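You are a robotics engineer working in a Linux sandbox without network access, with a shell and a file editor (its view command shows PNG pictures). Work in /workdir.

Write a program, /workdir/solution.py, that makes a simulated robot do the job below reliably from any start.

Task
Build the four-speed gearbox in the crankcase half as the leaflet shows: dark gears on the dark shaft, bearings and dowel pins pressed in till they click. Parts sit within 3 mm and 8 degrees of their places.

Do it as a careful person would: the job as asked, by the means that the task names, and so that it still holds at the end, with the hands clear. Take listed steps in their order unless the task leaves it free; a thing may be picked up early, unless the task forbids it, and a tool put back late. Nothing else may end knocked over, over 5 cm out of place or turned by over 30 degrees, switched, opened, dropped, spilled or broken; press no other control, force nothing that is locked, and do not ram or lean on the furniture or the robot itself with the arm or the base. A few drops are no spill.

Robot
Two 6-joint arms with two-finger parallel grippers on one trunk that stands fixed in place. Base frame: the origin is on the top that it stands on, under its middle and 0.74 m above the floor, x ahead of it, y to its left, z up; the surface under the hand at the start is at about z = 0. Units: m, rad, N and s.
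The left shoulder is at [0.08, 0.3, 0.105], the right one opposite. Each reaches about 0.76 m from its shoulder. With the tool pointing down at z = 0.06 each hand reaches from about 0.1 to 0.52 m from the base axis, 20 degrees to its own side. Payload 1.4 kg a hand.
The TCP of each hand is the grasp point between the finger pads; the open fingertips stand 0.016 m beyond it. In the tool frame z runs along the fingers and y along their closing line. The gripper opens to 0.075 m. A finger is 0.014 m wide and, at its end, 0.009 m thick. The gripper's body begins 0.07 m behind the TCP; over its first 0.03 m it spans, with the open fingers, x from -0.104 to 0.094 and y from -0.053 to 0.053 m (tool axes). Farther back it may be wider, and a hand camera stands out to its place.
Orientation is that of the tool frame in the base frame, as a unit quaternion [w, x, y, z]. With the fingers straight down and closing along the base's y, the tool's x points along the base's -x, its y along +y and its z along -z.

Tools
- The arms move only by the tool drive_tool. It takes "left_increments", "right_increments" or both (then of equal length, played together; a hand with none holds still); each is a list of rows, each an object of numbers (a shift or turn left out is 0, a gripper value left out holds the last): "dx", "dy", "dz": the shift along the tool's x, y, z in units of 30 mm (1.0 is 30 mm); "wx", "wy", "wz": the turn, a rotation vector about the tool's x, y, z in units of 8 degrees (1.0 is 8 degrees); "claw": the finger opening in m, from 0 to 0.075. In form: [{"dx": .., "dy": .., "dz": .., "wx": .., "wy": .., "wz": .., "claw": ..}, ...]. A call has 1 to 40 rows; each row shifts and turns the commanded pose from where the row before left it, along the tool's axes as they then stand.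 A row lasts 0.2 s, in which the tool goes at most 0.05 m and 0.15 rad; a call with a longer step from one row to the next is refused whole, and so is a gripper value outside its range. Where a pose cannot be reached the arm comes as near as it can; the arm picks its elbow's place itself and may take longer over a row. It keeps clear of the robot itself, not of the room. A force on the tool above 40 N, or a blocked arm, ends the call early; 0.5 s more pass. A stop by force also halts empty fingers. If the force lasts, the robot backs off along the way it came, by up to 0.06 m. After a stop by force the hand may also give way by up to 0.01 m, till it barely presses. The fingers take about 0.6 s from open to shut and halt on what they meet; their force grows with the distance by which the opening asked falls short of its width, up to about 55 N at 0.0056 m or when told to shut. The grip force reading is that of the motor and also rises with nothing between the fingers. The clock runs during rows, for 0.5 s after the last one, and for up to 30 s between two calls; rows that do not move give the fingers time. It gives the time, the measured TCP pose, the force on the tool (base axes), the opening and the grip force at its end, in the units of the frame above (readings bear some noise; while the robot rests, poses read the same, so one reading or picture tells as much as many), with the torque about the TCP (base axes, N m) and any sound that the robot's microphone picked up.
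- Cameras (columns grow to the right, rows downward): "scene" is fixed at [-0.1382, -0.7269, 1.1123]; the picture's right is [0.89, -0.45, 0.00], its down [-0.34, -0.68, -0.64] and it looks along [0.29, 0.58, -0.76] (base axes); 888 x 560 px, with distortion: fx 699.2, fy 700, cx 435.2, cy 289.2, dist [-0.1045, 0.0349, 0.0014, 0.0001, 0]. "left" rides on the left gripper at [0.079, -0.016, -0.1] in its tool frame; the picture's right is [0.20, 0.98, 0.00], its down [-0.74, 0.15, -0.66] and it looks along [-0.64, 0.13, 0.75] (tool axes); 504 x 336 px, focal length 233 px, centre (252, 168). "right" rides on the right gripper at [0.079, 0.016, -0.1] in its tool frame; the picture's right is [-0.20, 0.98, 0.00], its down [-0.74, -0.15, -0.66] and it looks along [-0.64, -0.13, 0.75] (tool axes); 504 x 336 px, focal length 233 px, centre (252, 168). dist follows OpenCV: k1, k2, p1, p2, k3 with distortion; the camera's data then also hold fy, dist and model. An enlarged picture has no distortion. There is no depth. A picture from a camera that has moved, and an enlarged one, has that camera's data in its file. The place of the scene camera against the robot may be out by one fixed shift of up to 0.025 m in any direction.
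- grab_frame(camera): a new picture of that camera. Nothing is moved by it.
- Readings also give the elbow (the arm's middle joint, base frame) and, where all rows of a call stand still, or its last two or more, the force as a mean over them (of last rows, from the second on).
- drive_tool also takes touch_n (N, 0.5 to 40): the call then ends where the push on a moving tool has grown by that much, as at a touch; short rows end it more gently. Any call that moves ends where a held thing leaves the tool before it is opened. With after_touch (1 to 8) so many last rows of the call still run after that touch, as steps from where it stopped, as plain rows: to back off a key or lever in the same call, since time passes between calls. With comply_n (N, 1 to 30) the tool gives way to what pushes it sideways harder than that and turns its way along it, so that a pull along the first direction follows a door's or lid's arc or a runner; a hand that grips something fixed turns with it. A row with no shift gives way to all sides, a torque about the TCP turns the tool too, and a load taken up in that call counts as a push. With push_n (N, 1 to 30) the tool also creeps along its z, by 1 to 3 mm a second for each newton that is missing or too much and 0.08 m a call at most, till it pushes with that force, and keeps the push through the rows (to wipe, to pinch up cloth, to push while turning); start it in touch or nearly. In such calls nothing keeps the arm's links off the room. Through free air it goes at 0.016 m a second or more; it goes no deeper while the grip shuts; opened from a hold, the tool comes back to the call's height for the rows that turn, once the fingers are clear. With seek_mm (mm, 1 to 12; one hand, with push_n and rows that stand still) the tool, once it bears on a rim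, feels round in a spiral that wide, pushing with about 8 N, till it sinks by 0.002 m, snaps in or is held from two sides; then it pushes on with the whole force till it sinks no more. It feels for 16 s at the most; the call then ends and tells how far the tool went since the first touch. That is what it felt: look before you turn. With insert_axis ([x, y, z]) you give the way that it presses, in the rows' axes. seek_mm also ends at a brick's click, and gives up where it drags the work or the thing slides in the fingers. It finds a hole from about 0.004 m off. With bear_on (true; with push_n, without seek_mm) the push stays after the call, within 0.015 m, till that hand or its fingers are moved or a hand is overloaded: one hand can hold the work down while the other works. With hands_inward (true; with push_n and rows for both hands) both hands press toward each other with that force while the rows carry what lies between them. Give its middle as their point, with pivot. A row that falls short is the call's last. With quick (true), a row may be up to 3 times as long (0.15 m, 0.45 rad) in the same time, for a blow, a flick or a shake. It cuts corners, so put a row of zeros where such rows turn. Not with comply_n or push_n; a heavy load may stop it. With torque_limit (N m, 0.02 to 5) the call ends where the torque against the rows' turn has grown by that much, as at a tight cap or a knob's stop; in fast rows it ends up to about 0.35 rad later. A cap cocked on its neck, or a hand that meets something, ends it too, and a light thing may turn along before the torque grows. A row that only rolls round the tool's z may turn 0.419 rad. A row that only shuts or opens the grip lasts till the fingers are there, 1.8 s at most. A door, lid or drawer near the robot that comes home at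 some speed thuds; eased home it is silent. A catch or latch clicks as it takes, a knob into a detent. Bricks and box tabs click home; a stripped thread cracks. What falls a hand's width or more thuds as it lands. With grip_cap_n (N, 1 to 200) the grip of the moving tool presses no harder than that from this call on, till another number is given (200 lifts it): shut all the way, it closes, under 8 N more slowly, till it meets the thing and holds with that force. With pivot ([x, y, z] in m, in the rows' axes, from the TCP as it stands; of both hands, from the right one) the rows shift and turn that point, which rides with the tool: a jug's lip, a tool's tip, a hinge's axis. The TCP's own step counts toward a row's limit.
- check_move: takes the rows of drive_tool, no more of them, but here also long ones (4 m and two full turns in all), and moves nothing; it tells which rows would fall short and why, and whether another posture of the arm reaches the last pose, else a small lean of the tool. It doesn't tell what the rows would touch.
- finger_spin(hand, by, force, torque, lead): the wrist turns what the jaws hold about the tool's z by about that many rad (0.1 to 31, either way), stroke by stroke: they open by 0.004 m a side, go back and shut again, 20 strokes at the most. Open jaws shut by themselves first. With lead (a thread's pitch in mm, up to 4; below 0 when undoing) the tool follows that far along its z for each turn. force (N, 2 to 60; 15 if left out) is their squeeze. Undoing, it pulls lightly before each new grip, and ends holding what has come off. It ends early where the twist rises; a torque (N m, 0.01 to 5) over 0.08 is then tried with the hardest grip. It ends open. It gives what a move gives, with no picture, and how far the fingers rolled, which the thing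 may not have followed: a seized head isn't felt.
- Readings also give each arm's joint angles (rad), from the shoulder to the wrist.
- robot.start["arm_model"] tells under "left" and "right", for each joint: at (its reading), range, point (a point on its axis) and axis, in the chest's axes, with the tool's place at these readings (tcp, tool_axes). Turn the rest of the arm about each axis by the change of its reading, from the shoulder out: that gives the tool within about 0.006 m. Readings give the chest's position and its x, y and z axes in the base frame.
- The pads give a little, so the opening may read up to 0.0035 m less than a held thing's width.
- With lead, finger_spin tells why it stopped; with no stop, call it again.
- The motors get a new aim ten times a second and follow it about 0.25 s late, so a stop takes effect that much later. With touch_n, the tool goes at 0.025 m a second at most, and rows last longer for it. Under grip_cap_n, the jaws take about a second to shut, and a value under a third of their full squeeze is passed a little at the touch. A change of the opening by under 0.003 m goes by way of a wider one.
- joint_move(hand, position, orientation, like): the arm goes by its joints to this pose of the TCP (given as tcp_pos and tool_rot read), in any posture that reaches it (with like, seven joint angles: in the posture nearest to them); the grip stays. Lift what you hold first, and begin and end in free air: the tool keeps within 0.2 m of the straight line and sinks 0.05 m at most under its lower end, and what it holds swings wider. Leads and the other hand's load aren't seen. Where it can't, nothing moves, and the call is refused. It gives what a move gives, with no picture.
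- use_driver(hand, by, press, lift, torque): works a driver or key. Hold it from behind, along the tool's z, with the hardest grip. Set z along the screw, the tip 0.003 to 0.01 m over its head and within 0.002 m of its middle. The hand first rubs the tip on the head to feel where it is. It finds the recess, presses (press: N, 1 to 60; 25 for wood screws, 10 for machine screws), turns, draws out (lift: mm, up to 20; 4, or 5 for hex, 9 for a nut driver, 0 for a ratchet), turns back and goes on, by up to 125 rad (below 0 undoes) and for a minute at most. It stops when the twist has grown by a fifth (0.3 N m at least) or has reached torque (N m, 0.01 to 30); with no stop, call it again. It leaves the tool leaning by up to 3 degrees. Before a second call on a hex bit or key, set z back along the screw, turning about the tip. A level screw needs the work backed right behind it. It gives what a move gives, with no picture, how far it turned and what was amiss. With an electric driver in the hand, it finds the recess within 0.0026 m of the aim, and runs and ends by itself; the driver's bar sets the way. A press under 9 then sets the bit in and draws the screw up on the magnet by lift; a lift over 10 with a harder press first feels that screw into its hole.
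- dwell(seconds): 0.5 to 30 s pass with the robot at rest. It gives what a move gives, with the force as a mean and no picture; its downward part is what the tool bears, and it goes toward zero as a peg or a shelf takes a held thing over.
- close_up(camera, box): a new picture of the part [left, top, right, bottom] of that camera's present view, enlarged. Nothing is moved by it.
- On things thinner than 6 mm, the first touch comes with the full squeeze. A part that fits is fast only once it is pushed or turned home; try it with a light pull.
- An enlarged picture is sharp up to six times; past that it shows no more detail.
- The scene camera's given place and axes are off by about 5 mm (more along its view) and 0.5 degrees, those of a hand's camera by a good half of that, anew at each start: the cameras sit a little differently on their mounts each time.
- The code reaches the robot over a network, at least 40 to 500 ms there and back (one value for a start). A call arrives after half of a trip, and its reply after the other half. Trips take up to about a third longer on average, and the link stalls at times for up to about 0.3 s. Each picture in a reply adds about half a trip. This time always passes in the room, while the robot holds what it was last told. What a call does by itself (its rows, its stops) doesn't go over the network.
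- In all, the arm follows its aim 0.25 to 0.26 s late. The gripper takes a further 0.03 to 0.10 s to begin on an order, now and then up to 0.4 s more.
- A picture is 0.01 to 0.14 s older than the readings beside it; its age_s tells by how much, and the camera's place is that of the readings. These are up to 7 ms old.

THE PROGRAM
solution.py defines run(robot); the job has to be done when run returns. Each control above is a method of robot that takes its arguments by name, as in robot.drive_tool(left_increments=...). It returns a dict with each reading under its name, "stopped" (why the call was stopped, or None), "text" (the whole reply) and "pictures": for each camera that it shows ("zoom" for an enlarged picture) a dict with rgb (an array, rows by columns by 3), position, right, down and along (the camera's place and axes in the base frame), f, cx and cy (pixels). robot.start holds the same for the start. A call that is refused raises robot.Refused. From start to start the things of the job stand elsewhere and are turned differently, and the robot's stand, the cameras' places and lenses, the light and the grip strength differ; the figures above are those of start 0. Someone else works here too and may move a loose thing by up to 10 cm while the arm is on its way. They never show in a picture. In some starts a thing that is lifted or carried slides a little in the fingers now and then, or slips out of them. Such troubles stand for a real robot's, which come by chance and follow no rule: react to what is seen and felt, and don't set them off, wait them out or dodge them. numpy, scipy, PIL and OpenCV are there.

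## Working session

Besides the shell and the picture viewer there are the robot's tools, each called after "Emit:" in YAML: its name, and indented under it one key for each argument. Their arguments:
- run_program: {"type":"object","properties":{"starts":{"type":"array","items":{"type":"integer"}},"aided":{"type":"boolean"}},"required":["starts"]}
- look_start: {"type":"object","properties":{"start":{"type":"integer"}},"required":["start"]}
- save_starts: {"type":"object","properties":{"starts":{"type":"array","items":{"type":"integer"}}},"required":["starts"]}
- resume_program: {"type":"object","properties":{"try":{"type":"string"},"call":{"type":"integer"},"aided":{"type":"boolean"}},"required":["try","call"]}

Start 0 reads:
time_s: 0.0
left_tcp_pos: [0.3968, 0.2949, 0.1083]
left_tool_rot: [-0.006, -0.003, 1.0, -0.005]
left_wrist_force: [-0.2, 0.2, -0.5]
left_wrist_torque: [-0.03, 0.03, -0.04]
left_gripper_width: 0.0747
left_grasp_force: 0.1
left_joint angles: [0.009, 0.436, 0.0, 1.36, 1.358, 1.56, 0.012]
left_elbow: [0.1906, 0.2977, 0.3428]
right_tcp_pos: [0.398, -0.2949, 0.1217]
right_tool_rot: [-0.011, 0.003, 1.0, 0.006]
right_wrist_force: [-0.6, -0.5, 0.0]
right_wrist_torque: [0.02, 0.0, -0.01]
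right_gripper_width: 0.075
right_grasp_force: 0.0
right_joint angles: [0.007, 0.452, 0.0, 1.285, 1.426, 1.559, 0.012]
right_elbow: [0.1955, -0.2994, 0.3442]
chest position: [0.0002, -0.0001, 0.105]
chest axes: [[1.0, 0.0, 0.0], [0.0, 1.0, 0.0], [0.0, 0.0, 1.0]]
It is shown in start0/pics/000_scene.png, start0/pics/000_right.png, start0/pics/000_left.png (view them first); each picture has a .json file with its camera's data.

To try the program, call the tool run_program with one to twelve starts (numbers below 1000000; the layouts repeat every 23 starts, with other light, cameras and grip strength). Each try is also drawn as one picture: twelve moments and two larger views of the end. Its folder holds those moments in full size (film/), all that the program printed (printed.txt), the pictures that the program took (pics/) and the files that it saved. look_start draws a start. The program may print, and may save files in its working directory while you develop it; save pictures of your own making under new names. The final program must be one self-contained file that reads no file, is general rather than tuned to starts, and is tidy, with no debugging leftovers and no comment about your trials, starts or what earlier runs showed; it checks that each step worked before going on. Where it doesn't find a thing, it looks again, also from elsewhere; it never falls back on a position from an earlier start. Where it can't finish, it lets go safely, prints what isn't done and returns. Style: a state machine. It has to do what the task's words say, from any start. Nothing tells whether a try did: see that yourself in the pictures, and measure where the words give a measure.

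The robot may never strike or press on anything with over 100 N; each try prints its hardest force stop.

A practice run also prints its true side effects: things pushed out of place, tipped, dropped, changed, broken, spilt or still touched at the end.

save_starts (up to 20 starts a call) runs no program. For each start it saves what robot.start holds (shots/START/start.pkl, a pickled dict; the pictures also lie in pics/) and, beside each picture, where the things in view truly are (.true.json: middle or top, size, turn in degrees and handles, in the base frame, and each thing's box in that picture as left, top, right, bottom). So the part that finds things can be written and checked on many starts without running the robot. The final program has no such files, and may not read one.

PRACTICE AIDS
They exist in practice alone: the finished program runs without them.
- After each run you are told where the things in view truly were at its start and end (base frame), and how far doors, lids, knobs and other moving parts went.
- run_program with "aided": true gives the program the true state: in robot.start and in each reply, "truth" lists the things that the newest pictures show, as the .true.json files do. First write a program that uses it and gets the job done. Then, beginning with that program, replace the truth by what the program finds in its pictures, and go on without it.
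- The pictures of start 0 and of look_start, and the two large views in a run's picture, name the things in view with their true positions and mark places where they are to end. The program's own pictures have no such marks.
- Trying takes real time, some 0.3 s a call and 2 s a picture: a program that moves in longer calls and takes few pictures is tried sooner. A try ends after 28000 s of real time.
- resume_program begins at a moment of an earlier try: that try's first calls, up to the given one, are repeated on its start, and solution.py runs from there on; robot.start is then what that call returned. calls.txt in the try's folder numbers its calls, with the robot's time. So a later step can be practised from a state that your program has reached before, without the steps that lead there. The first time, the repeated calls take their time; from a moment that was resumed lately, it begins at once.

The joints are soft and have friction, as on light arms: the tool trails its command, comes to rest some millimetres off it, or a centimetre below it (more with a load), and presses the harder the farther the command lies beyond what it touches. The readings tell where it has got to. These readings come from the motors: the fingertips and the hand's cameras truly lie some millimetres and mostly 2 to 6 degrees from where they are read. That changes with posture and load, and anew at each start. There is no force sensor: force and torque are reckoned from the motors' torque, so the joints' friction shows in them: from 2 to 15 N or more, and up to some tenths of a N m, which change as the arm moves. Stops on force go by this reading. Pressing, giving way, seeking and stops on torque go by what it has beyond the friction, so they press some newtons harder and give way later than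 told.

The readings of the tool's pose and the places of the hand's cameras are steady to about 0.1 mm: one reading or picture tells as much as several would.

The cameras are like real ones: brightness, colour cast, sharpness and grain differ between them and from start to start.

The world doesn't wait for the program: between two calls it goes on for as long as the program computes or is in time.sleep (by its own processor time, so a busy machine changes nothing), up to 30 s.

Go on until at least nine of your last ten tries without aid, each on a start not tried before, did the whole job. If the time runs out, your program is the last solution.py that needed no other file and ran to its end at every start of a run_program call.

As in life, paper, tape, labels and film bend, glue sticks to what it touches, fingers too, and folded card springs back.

```bash
cd /workdir; ls -laR . | head -50; cat start0/pics/*.json; nproc; free -g; python3 -c "import sys, numpy, scipy, cv2, PIL; print(sys.version, numpy.__version__, scipy.__version__, cv2.__version__, PIL.__version__)"; pip list 2>/dev/null
```

```text
.:
total 16
drwxr-xr-x  4 agent agent 4096 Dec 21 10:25 .
drwxr-xr-x 22 root  root  4096 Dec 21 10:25 ..
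drwxr-xr-x  2 agent agent 4096 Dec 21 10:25 pics
drwxr-xr-x  3 agent agent 4096 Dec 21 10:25 start0

./pics:
total 8
drwxr-xr-x 2 agent agent 4096 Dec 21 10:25 .
drwxr-xr-x 4 agent agent 4096 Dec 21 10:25 ..

./start0:
total 12
drwxr-xr-x 3 agent agent 4096 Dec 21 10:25 .
drwxr-xr-x 4 agent agent 4096 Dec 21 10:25 ..
drwxr-xr-x 2 agent agent 4096 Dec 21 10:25 pics

./start0/pics:
total 1132
drwxr-xr-x 2 agent agent   4096 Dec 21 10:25 .
drwxr-xr-x 3 agent agent   4096 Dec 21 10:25 ..
-rw-r--r-- 1 agent agent    198 Jan  1  1970 000_left.json
-rw-r--r-- 1 agent agent 234240 Jan  1  1970 000_left.png
-rw-r--r-- 1 agent agent    199 Jan  1  1970 000_right.json
-rw-r--r-- 1 agent agent 196105 Jan  1  1970 000_right.png
-rw-r--r-- 1 agent agent    277 Jan  1  1970 000_scene.json
-rw-r--r-- 1 agent agent 701493 Jan  1  1970 000_scene.png
{"position": [0.3192, 0.2795, 0.2095], "right": [-0.2078, 0.9781, -0.0073], "down": [0.7463, 0.1634, 0.6452], "along": [0.6323, 0.1287, -0.764], "f": 232.7, "cx": 252.0, "cy": 168.0, "age_s": 0.023}{"position": [0.3218, -0.2789, 0.2243], "right": [0.2081, 0.9781, 0.007], "down": [0.7518, -0.1646, 0.6385], "along": [0.6256, -0.1276, -0.7696], "f": 232.7, "cx": 252.0, "cy": 168.0, "age_s": 0.039}{"position": [-0.1382, -0.7269, 1.1123], "right": [0.8947, -0.4467, 0.0], "down": [-0.3415, -0.684, -0.6446], "along": [0.2879, 0.5767, -0.7645], "f": 699.2, "cx": 435.2, "cy": 289.2, "fy": 700.0, "dist": [-0.1045, 0.0349, 0.0014, 0.0001, 0], "model": "radial", "age_s": 0.062}2
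               total        used        free      shared  buff/cache   available
Mem:               3           0           3           0           0           3
Swap:              0           0           0
3.13.15 (main, Aug  5 2026, 12:25:43) [GCC 15.3.0] 2.3.5 1.16.1 4.12.0 12.3.0
```

View /workdir/start0/pics/000_scene.png

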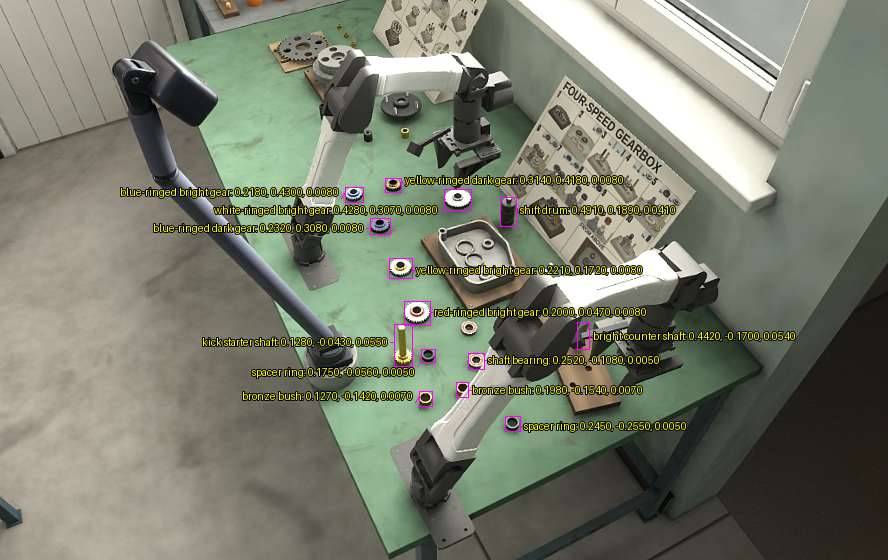

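View /workdir/start0/pics/000_right.png

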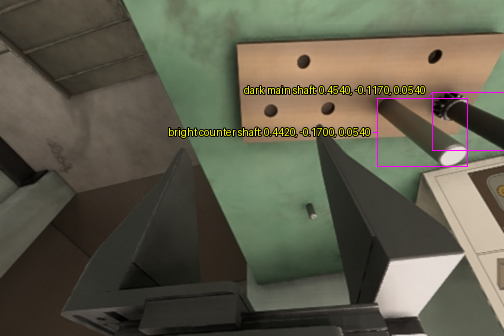

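View /workdir/start0/pics/000_left.png

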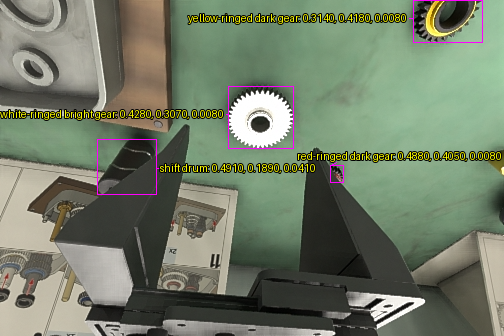

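Emit:
save_starts:
  starts: [0,1,2,3,4,5,6,7,8,9,10,11]

```text
shots/0: start.pkl, pics/000_scene.true.json, pics/000_right.true.json, pics/000_left.true.json
shots/1: start.pkl, pics/000_scene.true.json, pics/000_right.true.json, pics/000_left.true.json
shots/2: start.pkl, pics/000_scene.true.json, pics/000_right.true.json, pics/000_left.true.json
shots/3: start.pkl, pics/000_scene.true.json, pics/000_right.true.json, pics/000_left.true.json
shots/4: start.pkl, pics/000_scene.true.json, pics/000_right.true.json, pics/000_left.true.json
shots/5: start.pkl, pics/000_scene.true.json, pics/000_right.true.json, pics/000_left.true.json
shots/6: start.pkl, pics/000_scene.true.json, pics/000_right.true.json, pics/000_left.true.json
shots/7: start.pkl, pics/000_scene.true.json, pics/000_right.true.json, pics/000_left.true.json
shots/8: start.pkl, pics/000_scene.true.json, pics/000_right.true.json, pics/000_left.true.json
shots/9: start.pkl, pics/000_scene.true.json, pics/000_right.true.json, pics/000_left.true.json
shots/10: start.pkl, pics/000_scene.true.json, pics/000_right.true.json, pics/000_left.true.json
shots/11: start.pkl, pics/000_scene.true.json, pics/000_right.true.json, pics/000_left.true.json
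```

```bash
cd /workdir; cat > solution.py <<'EOF'
import numpy as np, pickle
from PIL import Image
def run(robot):
    print({k:(v if k not in('pictures',) else None) for k,v in robot.start.items()})
    boxes=[[490,60,710,290],[500,70,610,170],[580,110,700,210],[500,150,620,250],[560,180,690,280],[410,205,540,320],[370,0,500,110]]
    for i,b in enumerate(boxes):
        r=robot.close_up(camera='scene',box=b)
        print(r['text'])
        p=r['pictures']['zoom']
        print({k:v for k,v in p.items() if k!='rgb'}, p['rgb'].shape)
EOF
```

```text
(no output)
```

Emit:
run_program:
  starts: [0]
  aided: true

```text
start 0: the program ran to its end; ended at 3 s after 7 calls; force stops 0; side effects: none; picture: runs/002_start0/film.png
truly, at the start (base frame, m): dark main shaft middle [0.454, -0.117, 0.054], turned -103.0 degrees; bright counter shaft middle [0.442, -0.17, 0.054], turned -103.0 degrees; shift drum middle [0.491, 0.189, 0.041], turned 25.0 degrees; kick starter shaft middle [0.128, -0.043, 0.055], turned -97.0 degrees; white-ringed bright gear middle [0.428, 0.307, 0.008], turned 132.0 degrees; red-ringed bright gear middle [0.2, 0.047, 0.008], turned -175.0 degrees; red-ringed dark gear middle [0.488, 0.405, 0.008], turned -76.0 degrees; yellow-ringed bright gear middle [0.221, 0.172, 0.008], turned -97.0 degrees; yellow-ringed dark gear middle [0.314, 0.418, 0.008], turned 12.0 degrees; blue-ringed bright gear middle [0.218, 0.43, 0.008], turned -145.0 degrees; blue-ringed dark gear middle [0.232, 0.308, 0.008], turned -35.0 degrees; spacer ring middle [0.245, -0.255, 0.005], turned 31.0 degrees; bronze bush middle [0.127, -0.142, 0.007], turned 177.0 degrees; spacer ring middle [0.175, -0.056, 0.005], turned 90.0 degrees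; bronze bush middle [0.198, -0.154, 0.007], turned -169.0 degrees; shaft bearing middle [0.252, -0.108, 0.005], turned -18.0 degrees
truly, at the end (base frame, m): dark main shaft middle [0.454, -0.117, 0.054], turned -103.0 degrees; bright counter shaft middle [0.442, -0.17, 0.054], turned -103.0 degrees; shift drum middle [0.491, 0.189, 0.041], turned 25.0 degrees; kick starter shaft middle [0.128, -0.043, 0.055], turned -97.0 degrees; white-ringed bright gear middle [0.428, 0.307, 0.008], turned 132.0 degrees; red-ringed bright gear middle [0.2, 0.047, 0.008], turned -175.0 degrees; red-ringed dark gear middle [0.488, 0.405, 0.008], turned -76.0 degrees; yellow-ringed bright gear middle [0.221, 0.172, 0.008], turned -97.0 degrees; yellow-ringed dark gear middle [0.314, 0.418, 0.008], turned 12.0 degrees; blue-ringed bright gear middle [0.218, 0.43, 0.008], turned -145.0 degrees; blue-ringed dark gear middle [0.232, 0.308, 0.008], turned -35.0 degrees; spacer ring middle [0.245, -0.255, 0.005], turned 31.0 degrees; bronze bush middle [0.127, -0.142, 0.007], turned 177.0 degrees; spacer ring middle [0.175, -0.056, 0.005], turned 90.0 degrees; bronze bush middle [0.198, -0.154, 0.007], turned -169.0 degrees; shaft bearing middle [0.252, -0.108, 0.005], turned -18.0 degrees
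0.4849, -0.2968, 0.181], [0.4447, -0.2967, 0.1466]], 'axis': [[0.0, 0.0, 1.0], [-0.0075, 1.0, 0.0], [0.0, 0.0, 0.0], [-0.0075, 1.0, 0.0], [-0.0075, 1.0, 0.0], [-0.9997, -0.0075, 0.0216], [-0.0217, 0.0122, -0.9997]], 'slides': [False, False, False, False, False, False, False], 'tcp': [0.3979, -0.2948, 0.0166], 'tool_axes': [[-0.9998, 0.0054, 0.0218], [0.0057, 0.9999, 0.0121], [-0.0217, 0.0122, -0.9997]]}}}
2.38 times; it has an f, cx and cy of its own
{'position': array([-0.1382, -0.7269,  1.1123]), 'right': array([ 0.8947, -0.4467,  0.    ]), 'down': array([-0.3415, -0.684 , -0.6446]), 'along': array([ 0.2879,  0.5767, -0.7645]), 'f': 1663.0, 'cx': 42.8, 'cy': 560.2, 'age_s': 0.052} (562, 888, 3)
5.44 times; it has an f, cx and cy of its own
{'position': array([-0.1382, -0.7269,  1.1123]), 'right': array([ 0.8947, -0.4467,  0.    ]), 'down': array([-0.3415, -0.684 , -0.6446]), 'along': array([ 0.2879,  0.5767, -0.7645]), 'f': 3804.7, 'cx': -217.1, 'cy': 1213.3, 'age_s': 0.113} (562, 888, 3)
5.43 times; it has an f, cx and cy of its own
{'position': array([-0.1382, -0.7269,  1.1123]), 'right': array([ 0.8947, -0.4467,  0.    ]), 'down': array([-0.3415, -0.684 , -0.6446]), 'along': array([ 0.2879,  0.5767, -0.7645]), 'f': 3795.1, 'cx': -685.9, 'cy': 994.2, 'age_s': 0.107} (562, 888, 3)
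5.53 times; it has an f, cx and cy of its own
{'position': array([-0.1382, -0.7269,  1.1123]), 'right': array([ 0.8947, -0.4467,  0.    ]), 'down': array([-0.3415, -0.684 , -0.6446]), 'along': array([ 0.2879,  0.5767, -0.7645]), 'f': 3867.0, 'cx': -252.8, 'cy': 778.8, 'age_s': 0.072} (562, 888, 3)
5.52 times; it has an f, cx and cy of its own
{'position': array([-0.1382, -0.7269,  1.1123]), 'right': array([ 0.8947, -0.4467,  0.    ]), 'down': array([-0.3415, -0.684 , -0.6446]), 'along': array([ 0.2879,  0.5767, -0.7645]), 'f': 3860.2, 'cx': -616.7, 'cy': 613.3, 'age_s': 0.066} (562, 888, 3)
4.88 times; it has an f, cx and cy of its own
{'position': array([-0.1382, -0.7269,  1.1123]), 'right': array([ 0.8947, -0.4467,  0.    ]), 'down': array([-0.3415, -0.684 , -0.6446]), 'along': array([ 0.2879,  0.5767, -0.7645]), 'f': 3409.2, 'cx': 249.0, 'cy': 412.0, 'age_s': 0.107} (562, 888, 3)
4.91 times; it has an f, cx and cy of its own
{'position': array([-0.1382, -0.7269,  1.1123]), 'right': array([ 0.8947, -0.4467,  0.    ]), 'down': array([-0.3415, -0.684 , -0.6446]), 'along': array([ 0.2879,  0.5767, -0.7645]), 'f': 3435.3, 'cx': 444.9, 'cy': 1448.3, 'age_s': 0.081} (562, 888, 3)
```

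```bash
cd /workdir; ls -R runs shots/0; cat runs/002_start0/printed.txt | head -c 7000; echo; cat shots/0/pics/000_scene.true.json; cat runs/002_start0/calls.txt
```

```text
runs:
002_start0

runs/002_start0:
calls.txt
film
film.png
pics
printed.txt
solution.py

runs/002_start0/film:
00_0s.png
01_0s.png
02_0s.png
03_0s.png
04_0s.png
05_0s.png
06_3s.png
07_3s.png
08_3s.png
09_3s.png
10_3s.png
11_3s.png

runs/002_start0/pics:
000_left.json
000_left.png
000_right.json
000_right.png
000_scene.json
000_scene.png
001_zoom.json
001_zoom.png
002_zoom.json
002_zoom.png
003_zoom.json
003_zoom.png
004_zoom.json
004_zoom.png
005_zoom.json
005_zoom.png
006_zoom.json
006_zoom.png
007_zoom.json
007_zoom.png

shots/0:
pics
start.pkl

shots/0/pics:
000_left.json
000_left.png
000_left.true.json
000_right.json
000_right.png
000_right.true.json
000_scene.json
000_scene.png
000_scene.true.json
{'stopped': None, 'text': 'time_s: 0.0\nleft_tcp_pos: [0.3968, 0.2949, 0.1083]\nleft_tool_rot: [-0.006, -0.003, 1.0, -0.005]\nleft_wrist_force: [-0.2, 0.2, -0.5]\nleft_wrist_torque: [-0.03, 0.03, -0.04]\nleft_gripper_width: 0.0747\nleft_grasp_force: 0.1\nleft_joint angles: [0.009, 0.436, 0.0, 1.36, 1.358, 1.56, 0.012]\nleft_elbow: [0.1906, 0.2977, 0.3428]\nright_tcp_pos: [0.398, -0.2949, 0.1217]\nright_tool_rot: [-0.011, 0.003, 1.0, 0.006]\nright_wrist_force: [-0.6, -0.5, 0.0]\nright_wrist_torque: [0.02, 0.0, -0.01]\nright_gripper_width: 0.075\nright_grasp_force: 0.0\nright_joint angles: [0.007, 0.452, 0.0, 1.285, 1.426, 1.559, 0.012]\nright_elbow: [0.1955, -0.2994, 0.3442]\nchest position: [0.0002, -0.0001, 0.105]\nchest axes: [[1.0, 0.0, 0.0], [0.0, 1.0, 0.0], [0.0, 0.0, 1.0]]', 'time_s': 0.0, 'left_tcp_pos': [0.3968, 0.2949, 0.1083], 'left_tool_rot': [-0.006, -0.003, 1.0, -0.005], 'left_wrist_force':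 [-0.2, 0.2, -0.5], 'left_wrist_torque': [-0.03, 0.03, -0.04], 'left_gripper_width': 0.0747, 'left_grasp_force': 0.1, 'left_joint angles': [0.009, 0.436, 0.0, 1.36, 1.358, 1.56, 0.012], 'left_elbow': [0.1906, 0.2977, 0.3428], 'right_tcp_pos': [0.398, -0.2949, 0.1217], 'right_tool_rot': [-0.011, 0.003, 1.0, 0.006], 'right_wrist_force': [-0.6, -0.5, 0.0], 'right_wrist_torque': [0.02, 0.0, -0.01], 'right_gripper_width': 0.075, 'right_grasp_force': 0.0, 'right_joint angles': [0.007, 0.452, 0.0, 1.285, 1.426, 1.559, 0.012], 'right_elbow': [0.1955, -0.2994, 0.3442], 'chest position': [0.0002, -0.0001, 0.105], 'chest axes': [[1.0, 0.0, 0.0], [0.0, 1.0, 0.0], [0.0, 0.0, 1.0]], 'truth': [{'name': 'dark main shaft', 'centre': [0.454, -0.117, 0.054], 'size': [0.02, 0.02, 0.096], 'yaw': -103.0, 'tilt': 0, 'foot_top_z': [0.006, 0.102]}, {'name': 'bright counter shaft', 'centre': [0.442, -0.17, 0.054], 'size': [0.017, 0.017, 0.096], 'yaw': -103.0, 'tilt': 0, 'foot_top_z': [0.006, 0.102]}, {'name': 'shift drum', 'centre': [0.491, 0.189, 0.041], 'size': [0.032, 0.032, 0.081], 'yaw': 25.0, 'tilt': 0, 'foot_top_z': [0.0, 0.081]}, {'name': 'kick starter shaft', 'centre': [0.128, -0.043, 0.055], 'size': [0.032, 0.032, 0.109], 'yaw': -97.0, 'tilt': 0, 'foot_top_z': [0.0, 0.109]}, {'name': 'white-ringed bright gear', 'centre': [0.428, 0.307, 0.008], 'size': [0.059, 0.059, 0.015], 'yaw': 132.0, 'tilt': 0, 'foot_top_z': [0.0, 0.015]}, {'name': 'red-ringed bright gear', 'centre': [0.2, 0.047, 0.008], 'size': [0.05, 0.05, 0.015], 'yaw': -175.0, 'tilt': 0, 'foot_top_z': [0.0, 0.015]}, {'name': 'red-ringed dark gear', 'centre': [0.488, 0.405, 0.008], 'size': [0.029, 0.029, 0.015], 'yaw': -76.0, 'tilt': 0, 'foot_top_z': [0.0, 0.015]}, {'name': 'yellow-ringed bright gear', 'centre': [0.221, 0.172, 0.008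], 'size': [0.044, 0.044, 0.015], 'yaw': -97.0, 'tilt': 0, 'foot_top_z': [0.0, 0.015]}, {'name': 'yellow-ringed dark gear', 'centre': [0.314, 0.418, 0.008], 'size': [0.035, 0.035, 0.015], 'yaw': 12.0, 'tilt': 0, 'foot_top_z': [0.0, 0.015]}, {'name': 'blue-ringed bright gear', 'centre': [0.218, 0.43, 0.008], 'size': [0.038, 0.038, 0.015], 'yaw': -145.0, 'tilt': 0, 'foot_top_z': [0.0, 0.015]}, {'name': 'blue-ringed dark gear', 'centre': [0.232, 0.308, 0.008], 'size': [0.041, 0.041, 0.015], 'yaw': -35.0, 'tilt': 0, 'foot_top_z': [0.0, 0.015]}, {'name': 'spacer ring', 'centre': [0.245, -0.255, 0.005], 'size': [0.026, 0.026, 0.01], 'yaw': 31.0, 'tilt': 0, 'foot_top_z': [0.0, 0.01]}, {'name': 'bronze bush', 'centre': [0.127, -0.142, 0.007], 'size': [0.024, 0.024, 0.014], 'yaw': 177.0, 'tilt': 0, 'foot_top_z': [0.0, 0.014]}, {'name': 'spacer ring', 'centre': [0.175, -0.056, 0.005], 'size': [0.026, 0.026, 0.01], 'yaw': 90.0, 'tilt': 0, 'foot_top_z': [0.0, 0.01]}, {'name': 'bronze bush', 'centre': [0.198, -0.154, 0.007], 'size': [0.024, 0.024, 0.014], 'yaw': -169.0, 'tilt': 0, 'foot_top_z': [0.0, 0.014]}, {'name': 'shaft bearing', 'centre': [0.252, -0.108, 0.005], 'size': [0.032, 0.032, 0.009], 'yaw': -18.0, 'tilt': 0, 'foot_top_z': [0.0, 0.009]}], 'pictures': None, 'arm_model': {'left': {'at': [0.00873, 0.43686, 0.0, 1.35909, 1.35839, 1.56085, 0.01309], 'range': [[-2.58309, 3.01942], [-1.53589, 2.05949], [0.0, 0.0], [0.03491, 3.05433], [-1.53589, 1.53589], [0.03491, 3.10669], [-2.05949, 2.05949]], 'point': [[0.06, 0.3, -0.0409], [0.08, 0.2998, 0.0], [0.08, 0.2998, 0.0], [0.1917, 0.2988, 0.2392], [0.4439, 0.2966, 0.243], [0.4824, 0.2963, 0.1685], [0.4425, 0.2963, 0.1338]], 'axis': [[0.0, 0.0, -1.0], [0.0087, 1.0, 0.0], [0.0, 0.0, 0.0], [0.0087, 1.0, 0.0], [0.0087, 1.0, 0.0], [0.9999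, -0.0087, -0.0128], [0.0129, 0.0099, 0.9999]], 'slides': [False, False, False, False, False, False, False], 'tcp': [0.3968, 0.2948, 0.0033], 'tool_axes': [[-0.9999, -0.0044, 0.0129], [-0.0046, 0.9999, -0.0098], [-0.0129, -0.0099, -0.9999]]}, 'right': {'at': [0.0075, 0.45274, 0.0, 1.28509, 1.42524, 1.5584, 0.01292], 'range': [[-2.58309, 3.01942], [-1.53589, 2.05949], [0.0, 0.0], [0.03491, 3.05433], [-1.53589, 1.53589], [0.03491, 3.10669], [-2.05949, 2.05949]], 'point': [[0.06, -0.3, -0.0409], [0.08, -0.2998, 0.0], [0.08, -0.2998, 0.0], [0.1955, -0.299, 0.2374], [0.4471, -0.2971, 0.2558], [0.4849, -0.2968, 0.181], [0.4447, -0.2967, 0.1466]], 'axis': [[0.0, 0.0, 1.0], [-0.0075, 1.0, 0.0], [0.0, 0.0, 0.0], [-0.0075, 1.0, 0.0], [-0.0075, 1.0, 0.0], [-0.9997, -0.0075, 0.0216], [-0.0217, 0.0122, -0.9997]], 'slides': [False, False, False, False, False, False, False], 'tcp': [0.3979, -0.2948, 0.0166], 'tool_axes': [[-0.9998, 0.0054, 0.0218], [0.0057, 0.9999, 0.0121], [-0.0217, 0.0122, -0.9997]]}}}
2.38 times; it has an f, cx and cy of its own
{'position': array([-0.1382, -0.7269,  1.1123]), 'right': array([ 0.8947, -0.4467,  0.    ]), 'down': array([-0.3415, -0.684 , -0.6446]), 'along': array([ 0.2879,  0.5767, -0.7645]), 'f': 1663.0, 'cx': 42.8, 'cy': 560.2, 'age_s': 0.052} (562, 888, 3)
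5.44 times; it has an f, cx and cy of its own
{'position': array([-0.1382, -0.7269,  1.1123]), 'right': array([ 0.8947, -0.4467,  0.    ]), 'down': array([-0.3415, -0.684 , -0.6446]), 'along': array([ 0.2879,  0.5767, -0.7645]), 'f': 3804.7, 'cx': -217.1, 'cy': 1213.3, 'age_s': 0.113} (562, 888, 3)
5.43 times; it has an f, cx and cy of its own
{'position': array([-0.1382, -0.7269,  1.1123]), 'right': array([ 0.8947, -0.4467,  0.    ]), 'down': array([-0.3415, -0.684 , -0.6446]), 'along': array([ 0.2879,  0.5767, -0.7645]), 'f': 3795.1, 'cx': -685.9, 'cy': 994.2, 'age_s': 0.107} (562, 888, 3)
5.53 times; it has an f, cx and cy of its own
{'position': array([-0.1382, -0.7269,  1.1123]), 'right': array([ 0.8947, -0.4467,  0.    ]), 'down': array([-0.3415, -0.684 , -0.6446]), 'along': array([ 0.2879,  0.5767, -0.7645]), 'f': 3867.0, 'cx': -252.8, 'cy': 778.8, 'age_s': 0.072} (562, 888, 3)
5.52 times; it has an f, cx and cy of its own
{'position': array([-0.1382, -0.7269,  1.1123]), 'right': array([ 0.8947, -0.4467,  0.    ]), 'down': array([-0.3415, -0.684 , -0.6446]), 'along': array([ 0.2879,  0.5767, -0.7645]), 'f': 3860.2, 'cx': -616.7, 'cy': 613.3, 'age_s'
{"time_s": 0.0, "things": [{"name": "dark main shaft", "centre": [0.454, -0.117, 0.054], "size": [0.02, 0.02, 0.096], "yaw": -103.0, "tilt": 0, "foot_top_z": [0.006, 0.102]}, {"name": "bright counter shaft", "centre": [0.442, -0.17, 0.054], "size": [0.017, 0.017, 0.096], "yaw": -103.0, "tilt": 0, "foot_top_z": [0.006, 0.102], "box": [577, 322, 589, 349]}, {"name": "shift drum", "centre": [0.491, 0.189, 0.041], "size": [0.032, 0.032, 0.081], "yaw": 25.0, "tilt": 0, "foot_top_z": [0.0, 0.081], "box": [500, 197, 516, 226]}, {"name": "kick starter shaft", "centre": [0.128, -0.043, 0.055], "size": [0.032, 0.032, 0.109], "yaw":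 -97.0, "tilt": 0, "foot_top_z": [0.0, 0.109], "box": [394, 324, 412, 366]}, {"name": "white-ringed bright gear", "centre": [0.428, 0.307, 0.008], "size": [0.059, 0.059, 0.015], "yaw": 132.0, "tilt": 0, "foot_top_z": [0.0, 0.015], "box": [444, 189, 471, 210]}, {"name": "red-ringed bright gear", "centre": [0.2, 0.047, 0.008], "size": [0.05, 0.05, 0.015], "yaw": -175.0, "tilt": 0, "foot_top_z": [0.0, 0.015], "box": [404, 301, 430, 325]}, {"name": "red-ringed dark gear", "centre": [0.488, 0.405, 0.008], "size": [0.029, 0.029, 0.015], "yaw": -76.0, "tilt": 0, "foot_top_z": [0.0, 0.015]}, {"name": "yellow-ringed bright gear", "centre": [0.221, 0.172, 0.008], "size": [0.044, 0.044, 0.015], "yaw": -97.0, "tilt": 0, "foot_top_z": [0.0, 0.015], "box": [389, 258, 412, 278]}, {"name": "yellow-ringed dark gear", "centre": [0.314, 0.418, 0.008], "size": [0.035, 0.035, 0.015], "yaw": 12.0, "tilt": 0, "foot_top_z": [0.0, 0.015], "box": [385, 178, 401, 192]}, {"name": "blue-ringed bright gear", "centre": [0.218, 0.43, 0.008], "size": [0.038, 0.038, 0.015], "yaw": -145.0, "tilt": 0, "foot_top_z": [0.0, 0.015], "box": [345, 187, 363, 202]}, {"name": "blue-ringed dark gear", "centre": [0.232, 0.308, 0.008], "size": [0.041, 0.041, 0.015], "yaw": -35.0, "tilt": 0, "foot_top_z": [0.0, 0.015], "box": [370, 218, 390, 234]}, {"name": "spacer ring", "centre": [0.245, -0.255, 0.005], "size": [0.026, 0.026, 0.01], "yaw": 31.0, "tilt": 0, "foot_top_z": [0.0, 0.01], "box": [505, 416, 520, 431]}, {"name": "bronze bush", "centre": [0.127, -0.142, 0.007], "size": [0.024, 0.024, 0.014], "yaw": 177.0, "tilt": 0, "foot_top_z": [0.0, 0.014], "box": [419, 391, 432, 406]}, {"name": "spacer ring", "centre": [0.175, -0.056, 0.005], "size": [0.026, 0.026, 0.01], "yaw": 90.0, "tilt": 0, "foot_top_z": [0.0, 0.01],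 "box": [421, 349, 435, 362]}, {"name": "bronze bush", "centre": [0.198, -0.154, 0.007], "size": [0.024, 0.024, 0.014], "yaw": -169.0, "tilt": 0, "foot_top_z": [0.0, 0.014], "box": [456, 382, 468, 397]}, {"name": "shaft bearing", "centre": [0.252, -0.108, 0.005], "size": [0.032, 0.032, 0.009], "yaw": -18.0, "tilt": 0, "foot_top_z": [0.0, 0.009], "box": [468, 353, 484, 369]}]}1 0.2 s close_up
2 0.7 s close_up
3 1.1 s close_up
4 1.5 s close_up
5 2.0 s close_up
6 2.4 s close_up
7 2.9 s close_up
```

View /workdir/runs/002_start0/film.png

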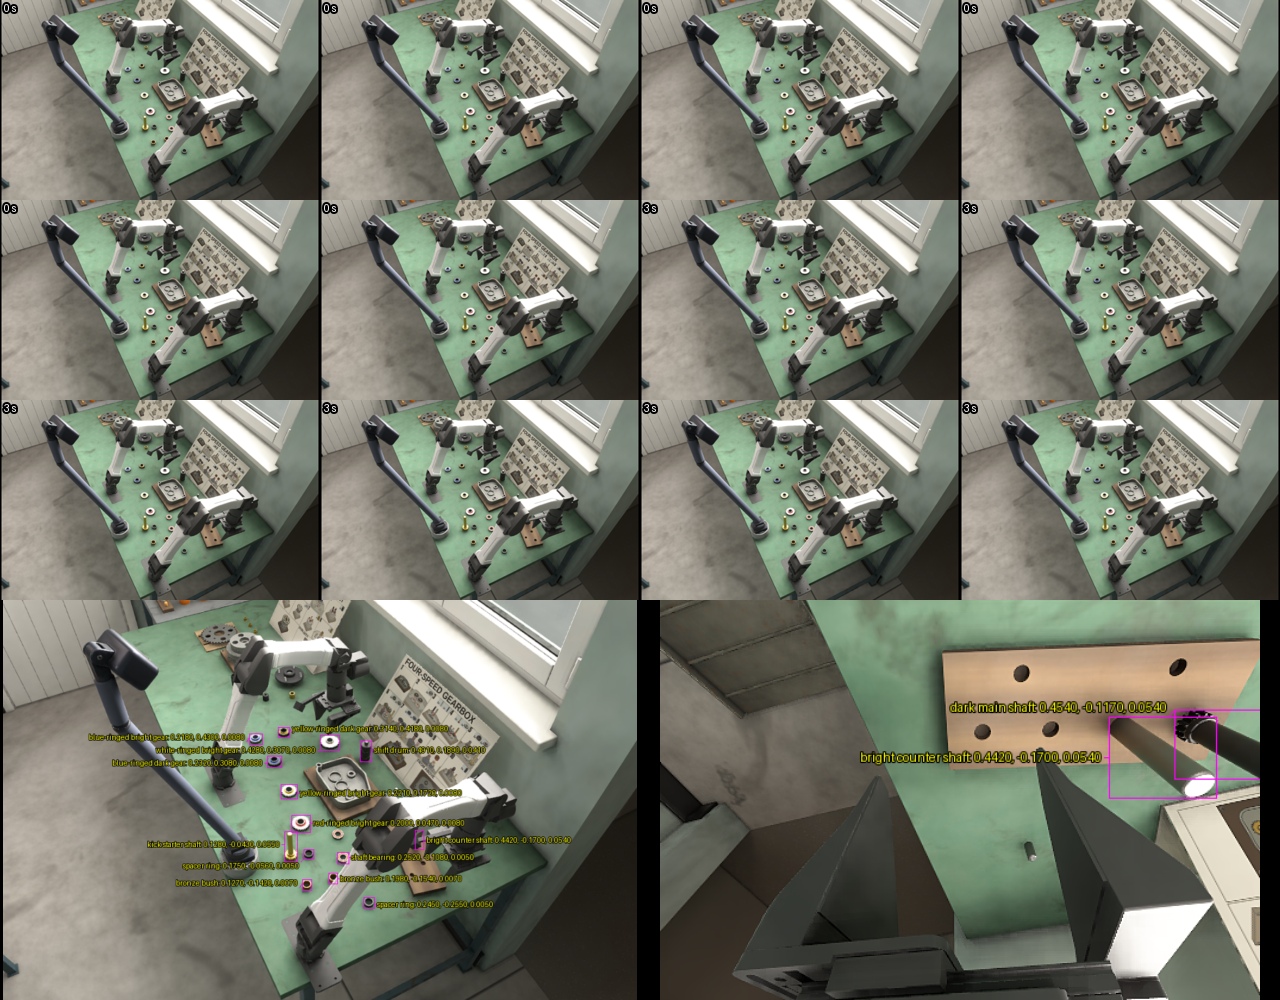

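View /workdir/runs/002_start0/pics/001_zoom.png

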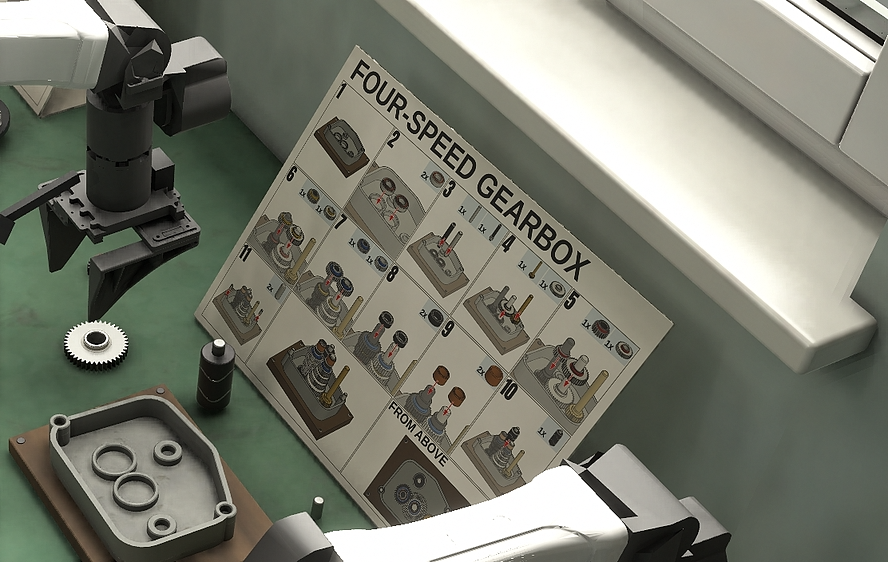

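View /workdir/runs/002_start0/pics/004_zoom.png

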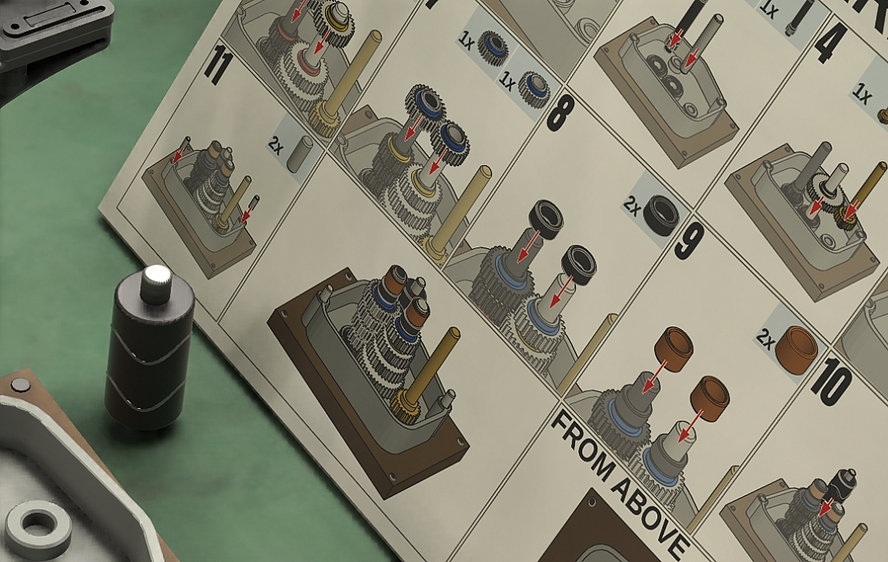

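View /workdir/runs/002_start0/pics/006_zoom.png

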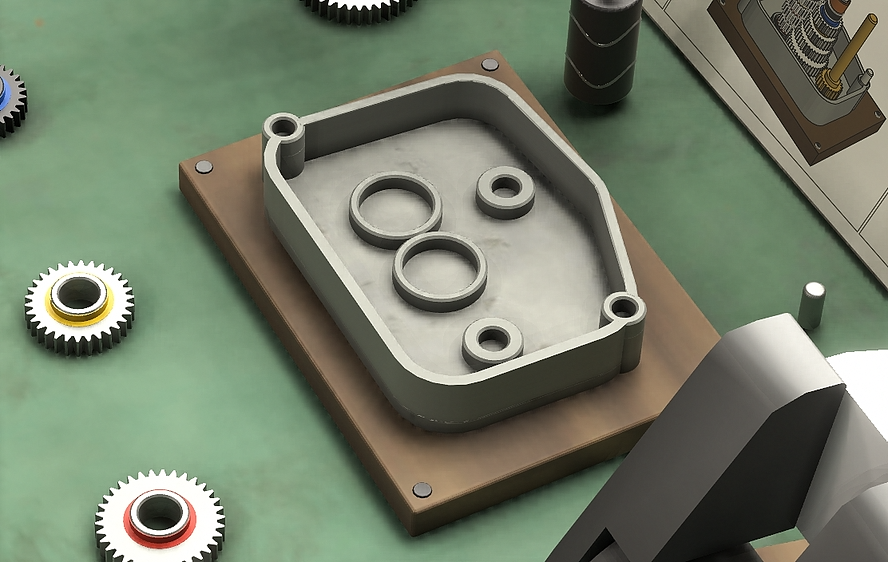

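```bash
cd /workdir; mkdir -p dev; cat > dev/rect.py <<'EOF'
import numpy as np, cv2, json
d='runs/002_start0/pics/'
def K(j): return np.array([[j['f'],0,j['cx']],[0,j['f'],j['cy']],[0,0,1]])
j1=json.load(open(d+'001_zoom.json'))
# corners in 001
src=np.float32([[356,44],[674,321],[455,600],[194,315]])
W,H=1800,1300
Hm=cv2.getPerspectiveTransform(src,np.float32([[0,0],[W,0],[W,H],[0,H]]))
out=cv2.warpPerspective(cv2.imread(d+'001_zoom.png'),Hm,(W,H),flags=cv2.INTER_CUBIC)
for n in ['002','003','004','005']:
    j=json.load(open(d+n+'_zoom.json')); im=cv2.imread(d+n+'_zoom.png')
    M=Hm@K(j1)@np.linalg.inv(K(j))
    w=cv2.warpPerspective(im,M,(W,H),flags=cv2.INTER_CUBIC); m=cv2.warpPerspective(np.ones(im.shape[:2],np.uint8),M,(W,H))
    m=cv2.erode(m,np.ones((5,5)))
    out[m>0]=w[m>0]
out=np.clip(out*1.5,0,255).astype(np.uint8)
cv2.imwrite('dev/leaflet.png',out)
ims=[cv2.resize(cv2.imread(f'shots/{i}/pics/000_scene.png'),(666,420),interpolation=cv2.INTER_AREA) for i in range(12)]
cv2.imwrite('dev/m1.png',np.vstack([np.hstack(ims[i:i+3]) for i in range(0,12,3)]))
EOF
python3 dev/rect.py
```

```text
(no output)
```

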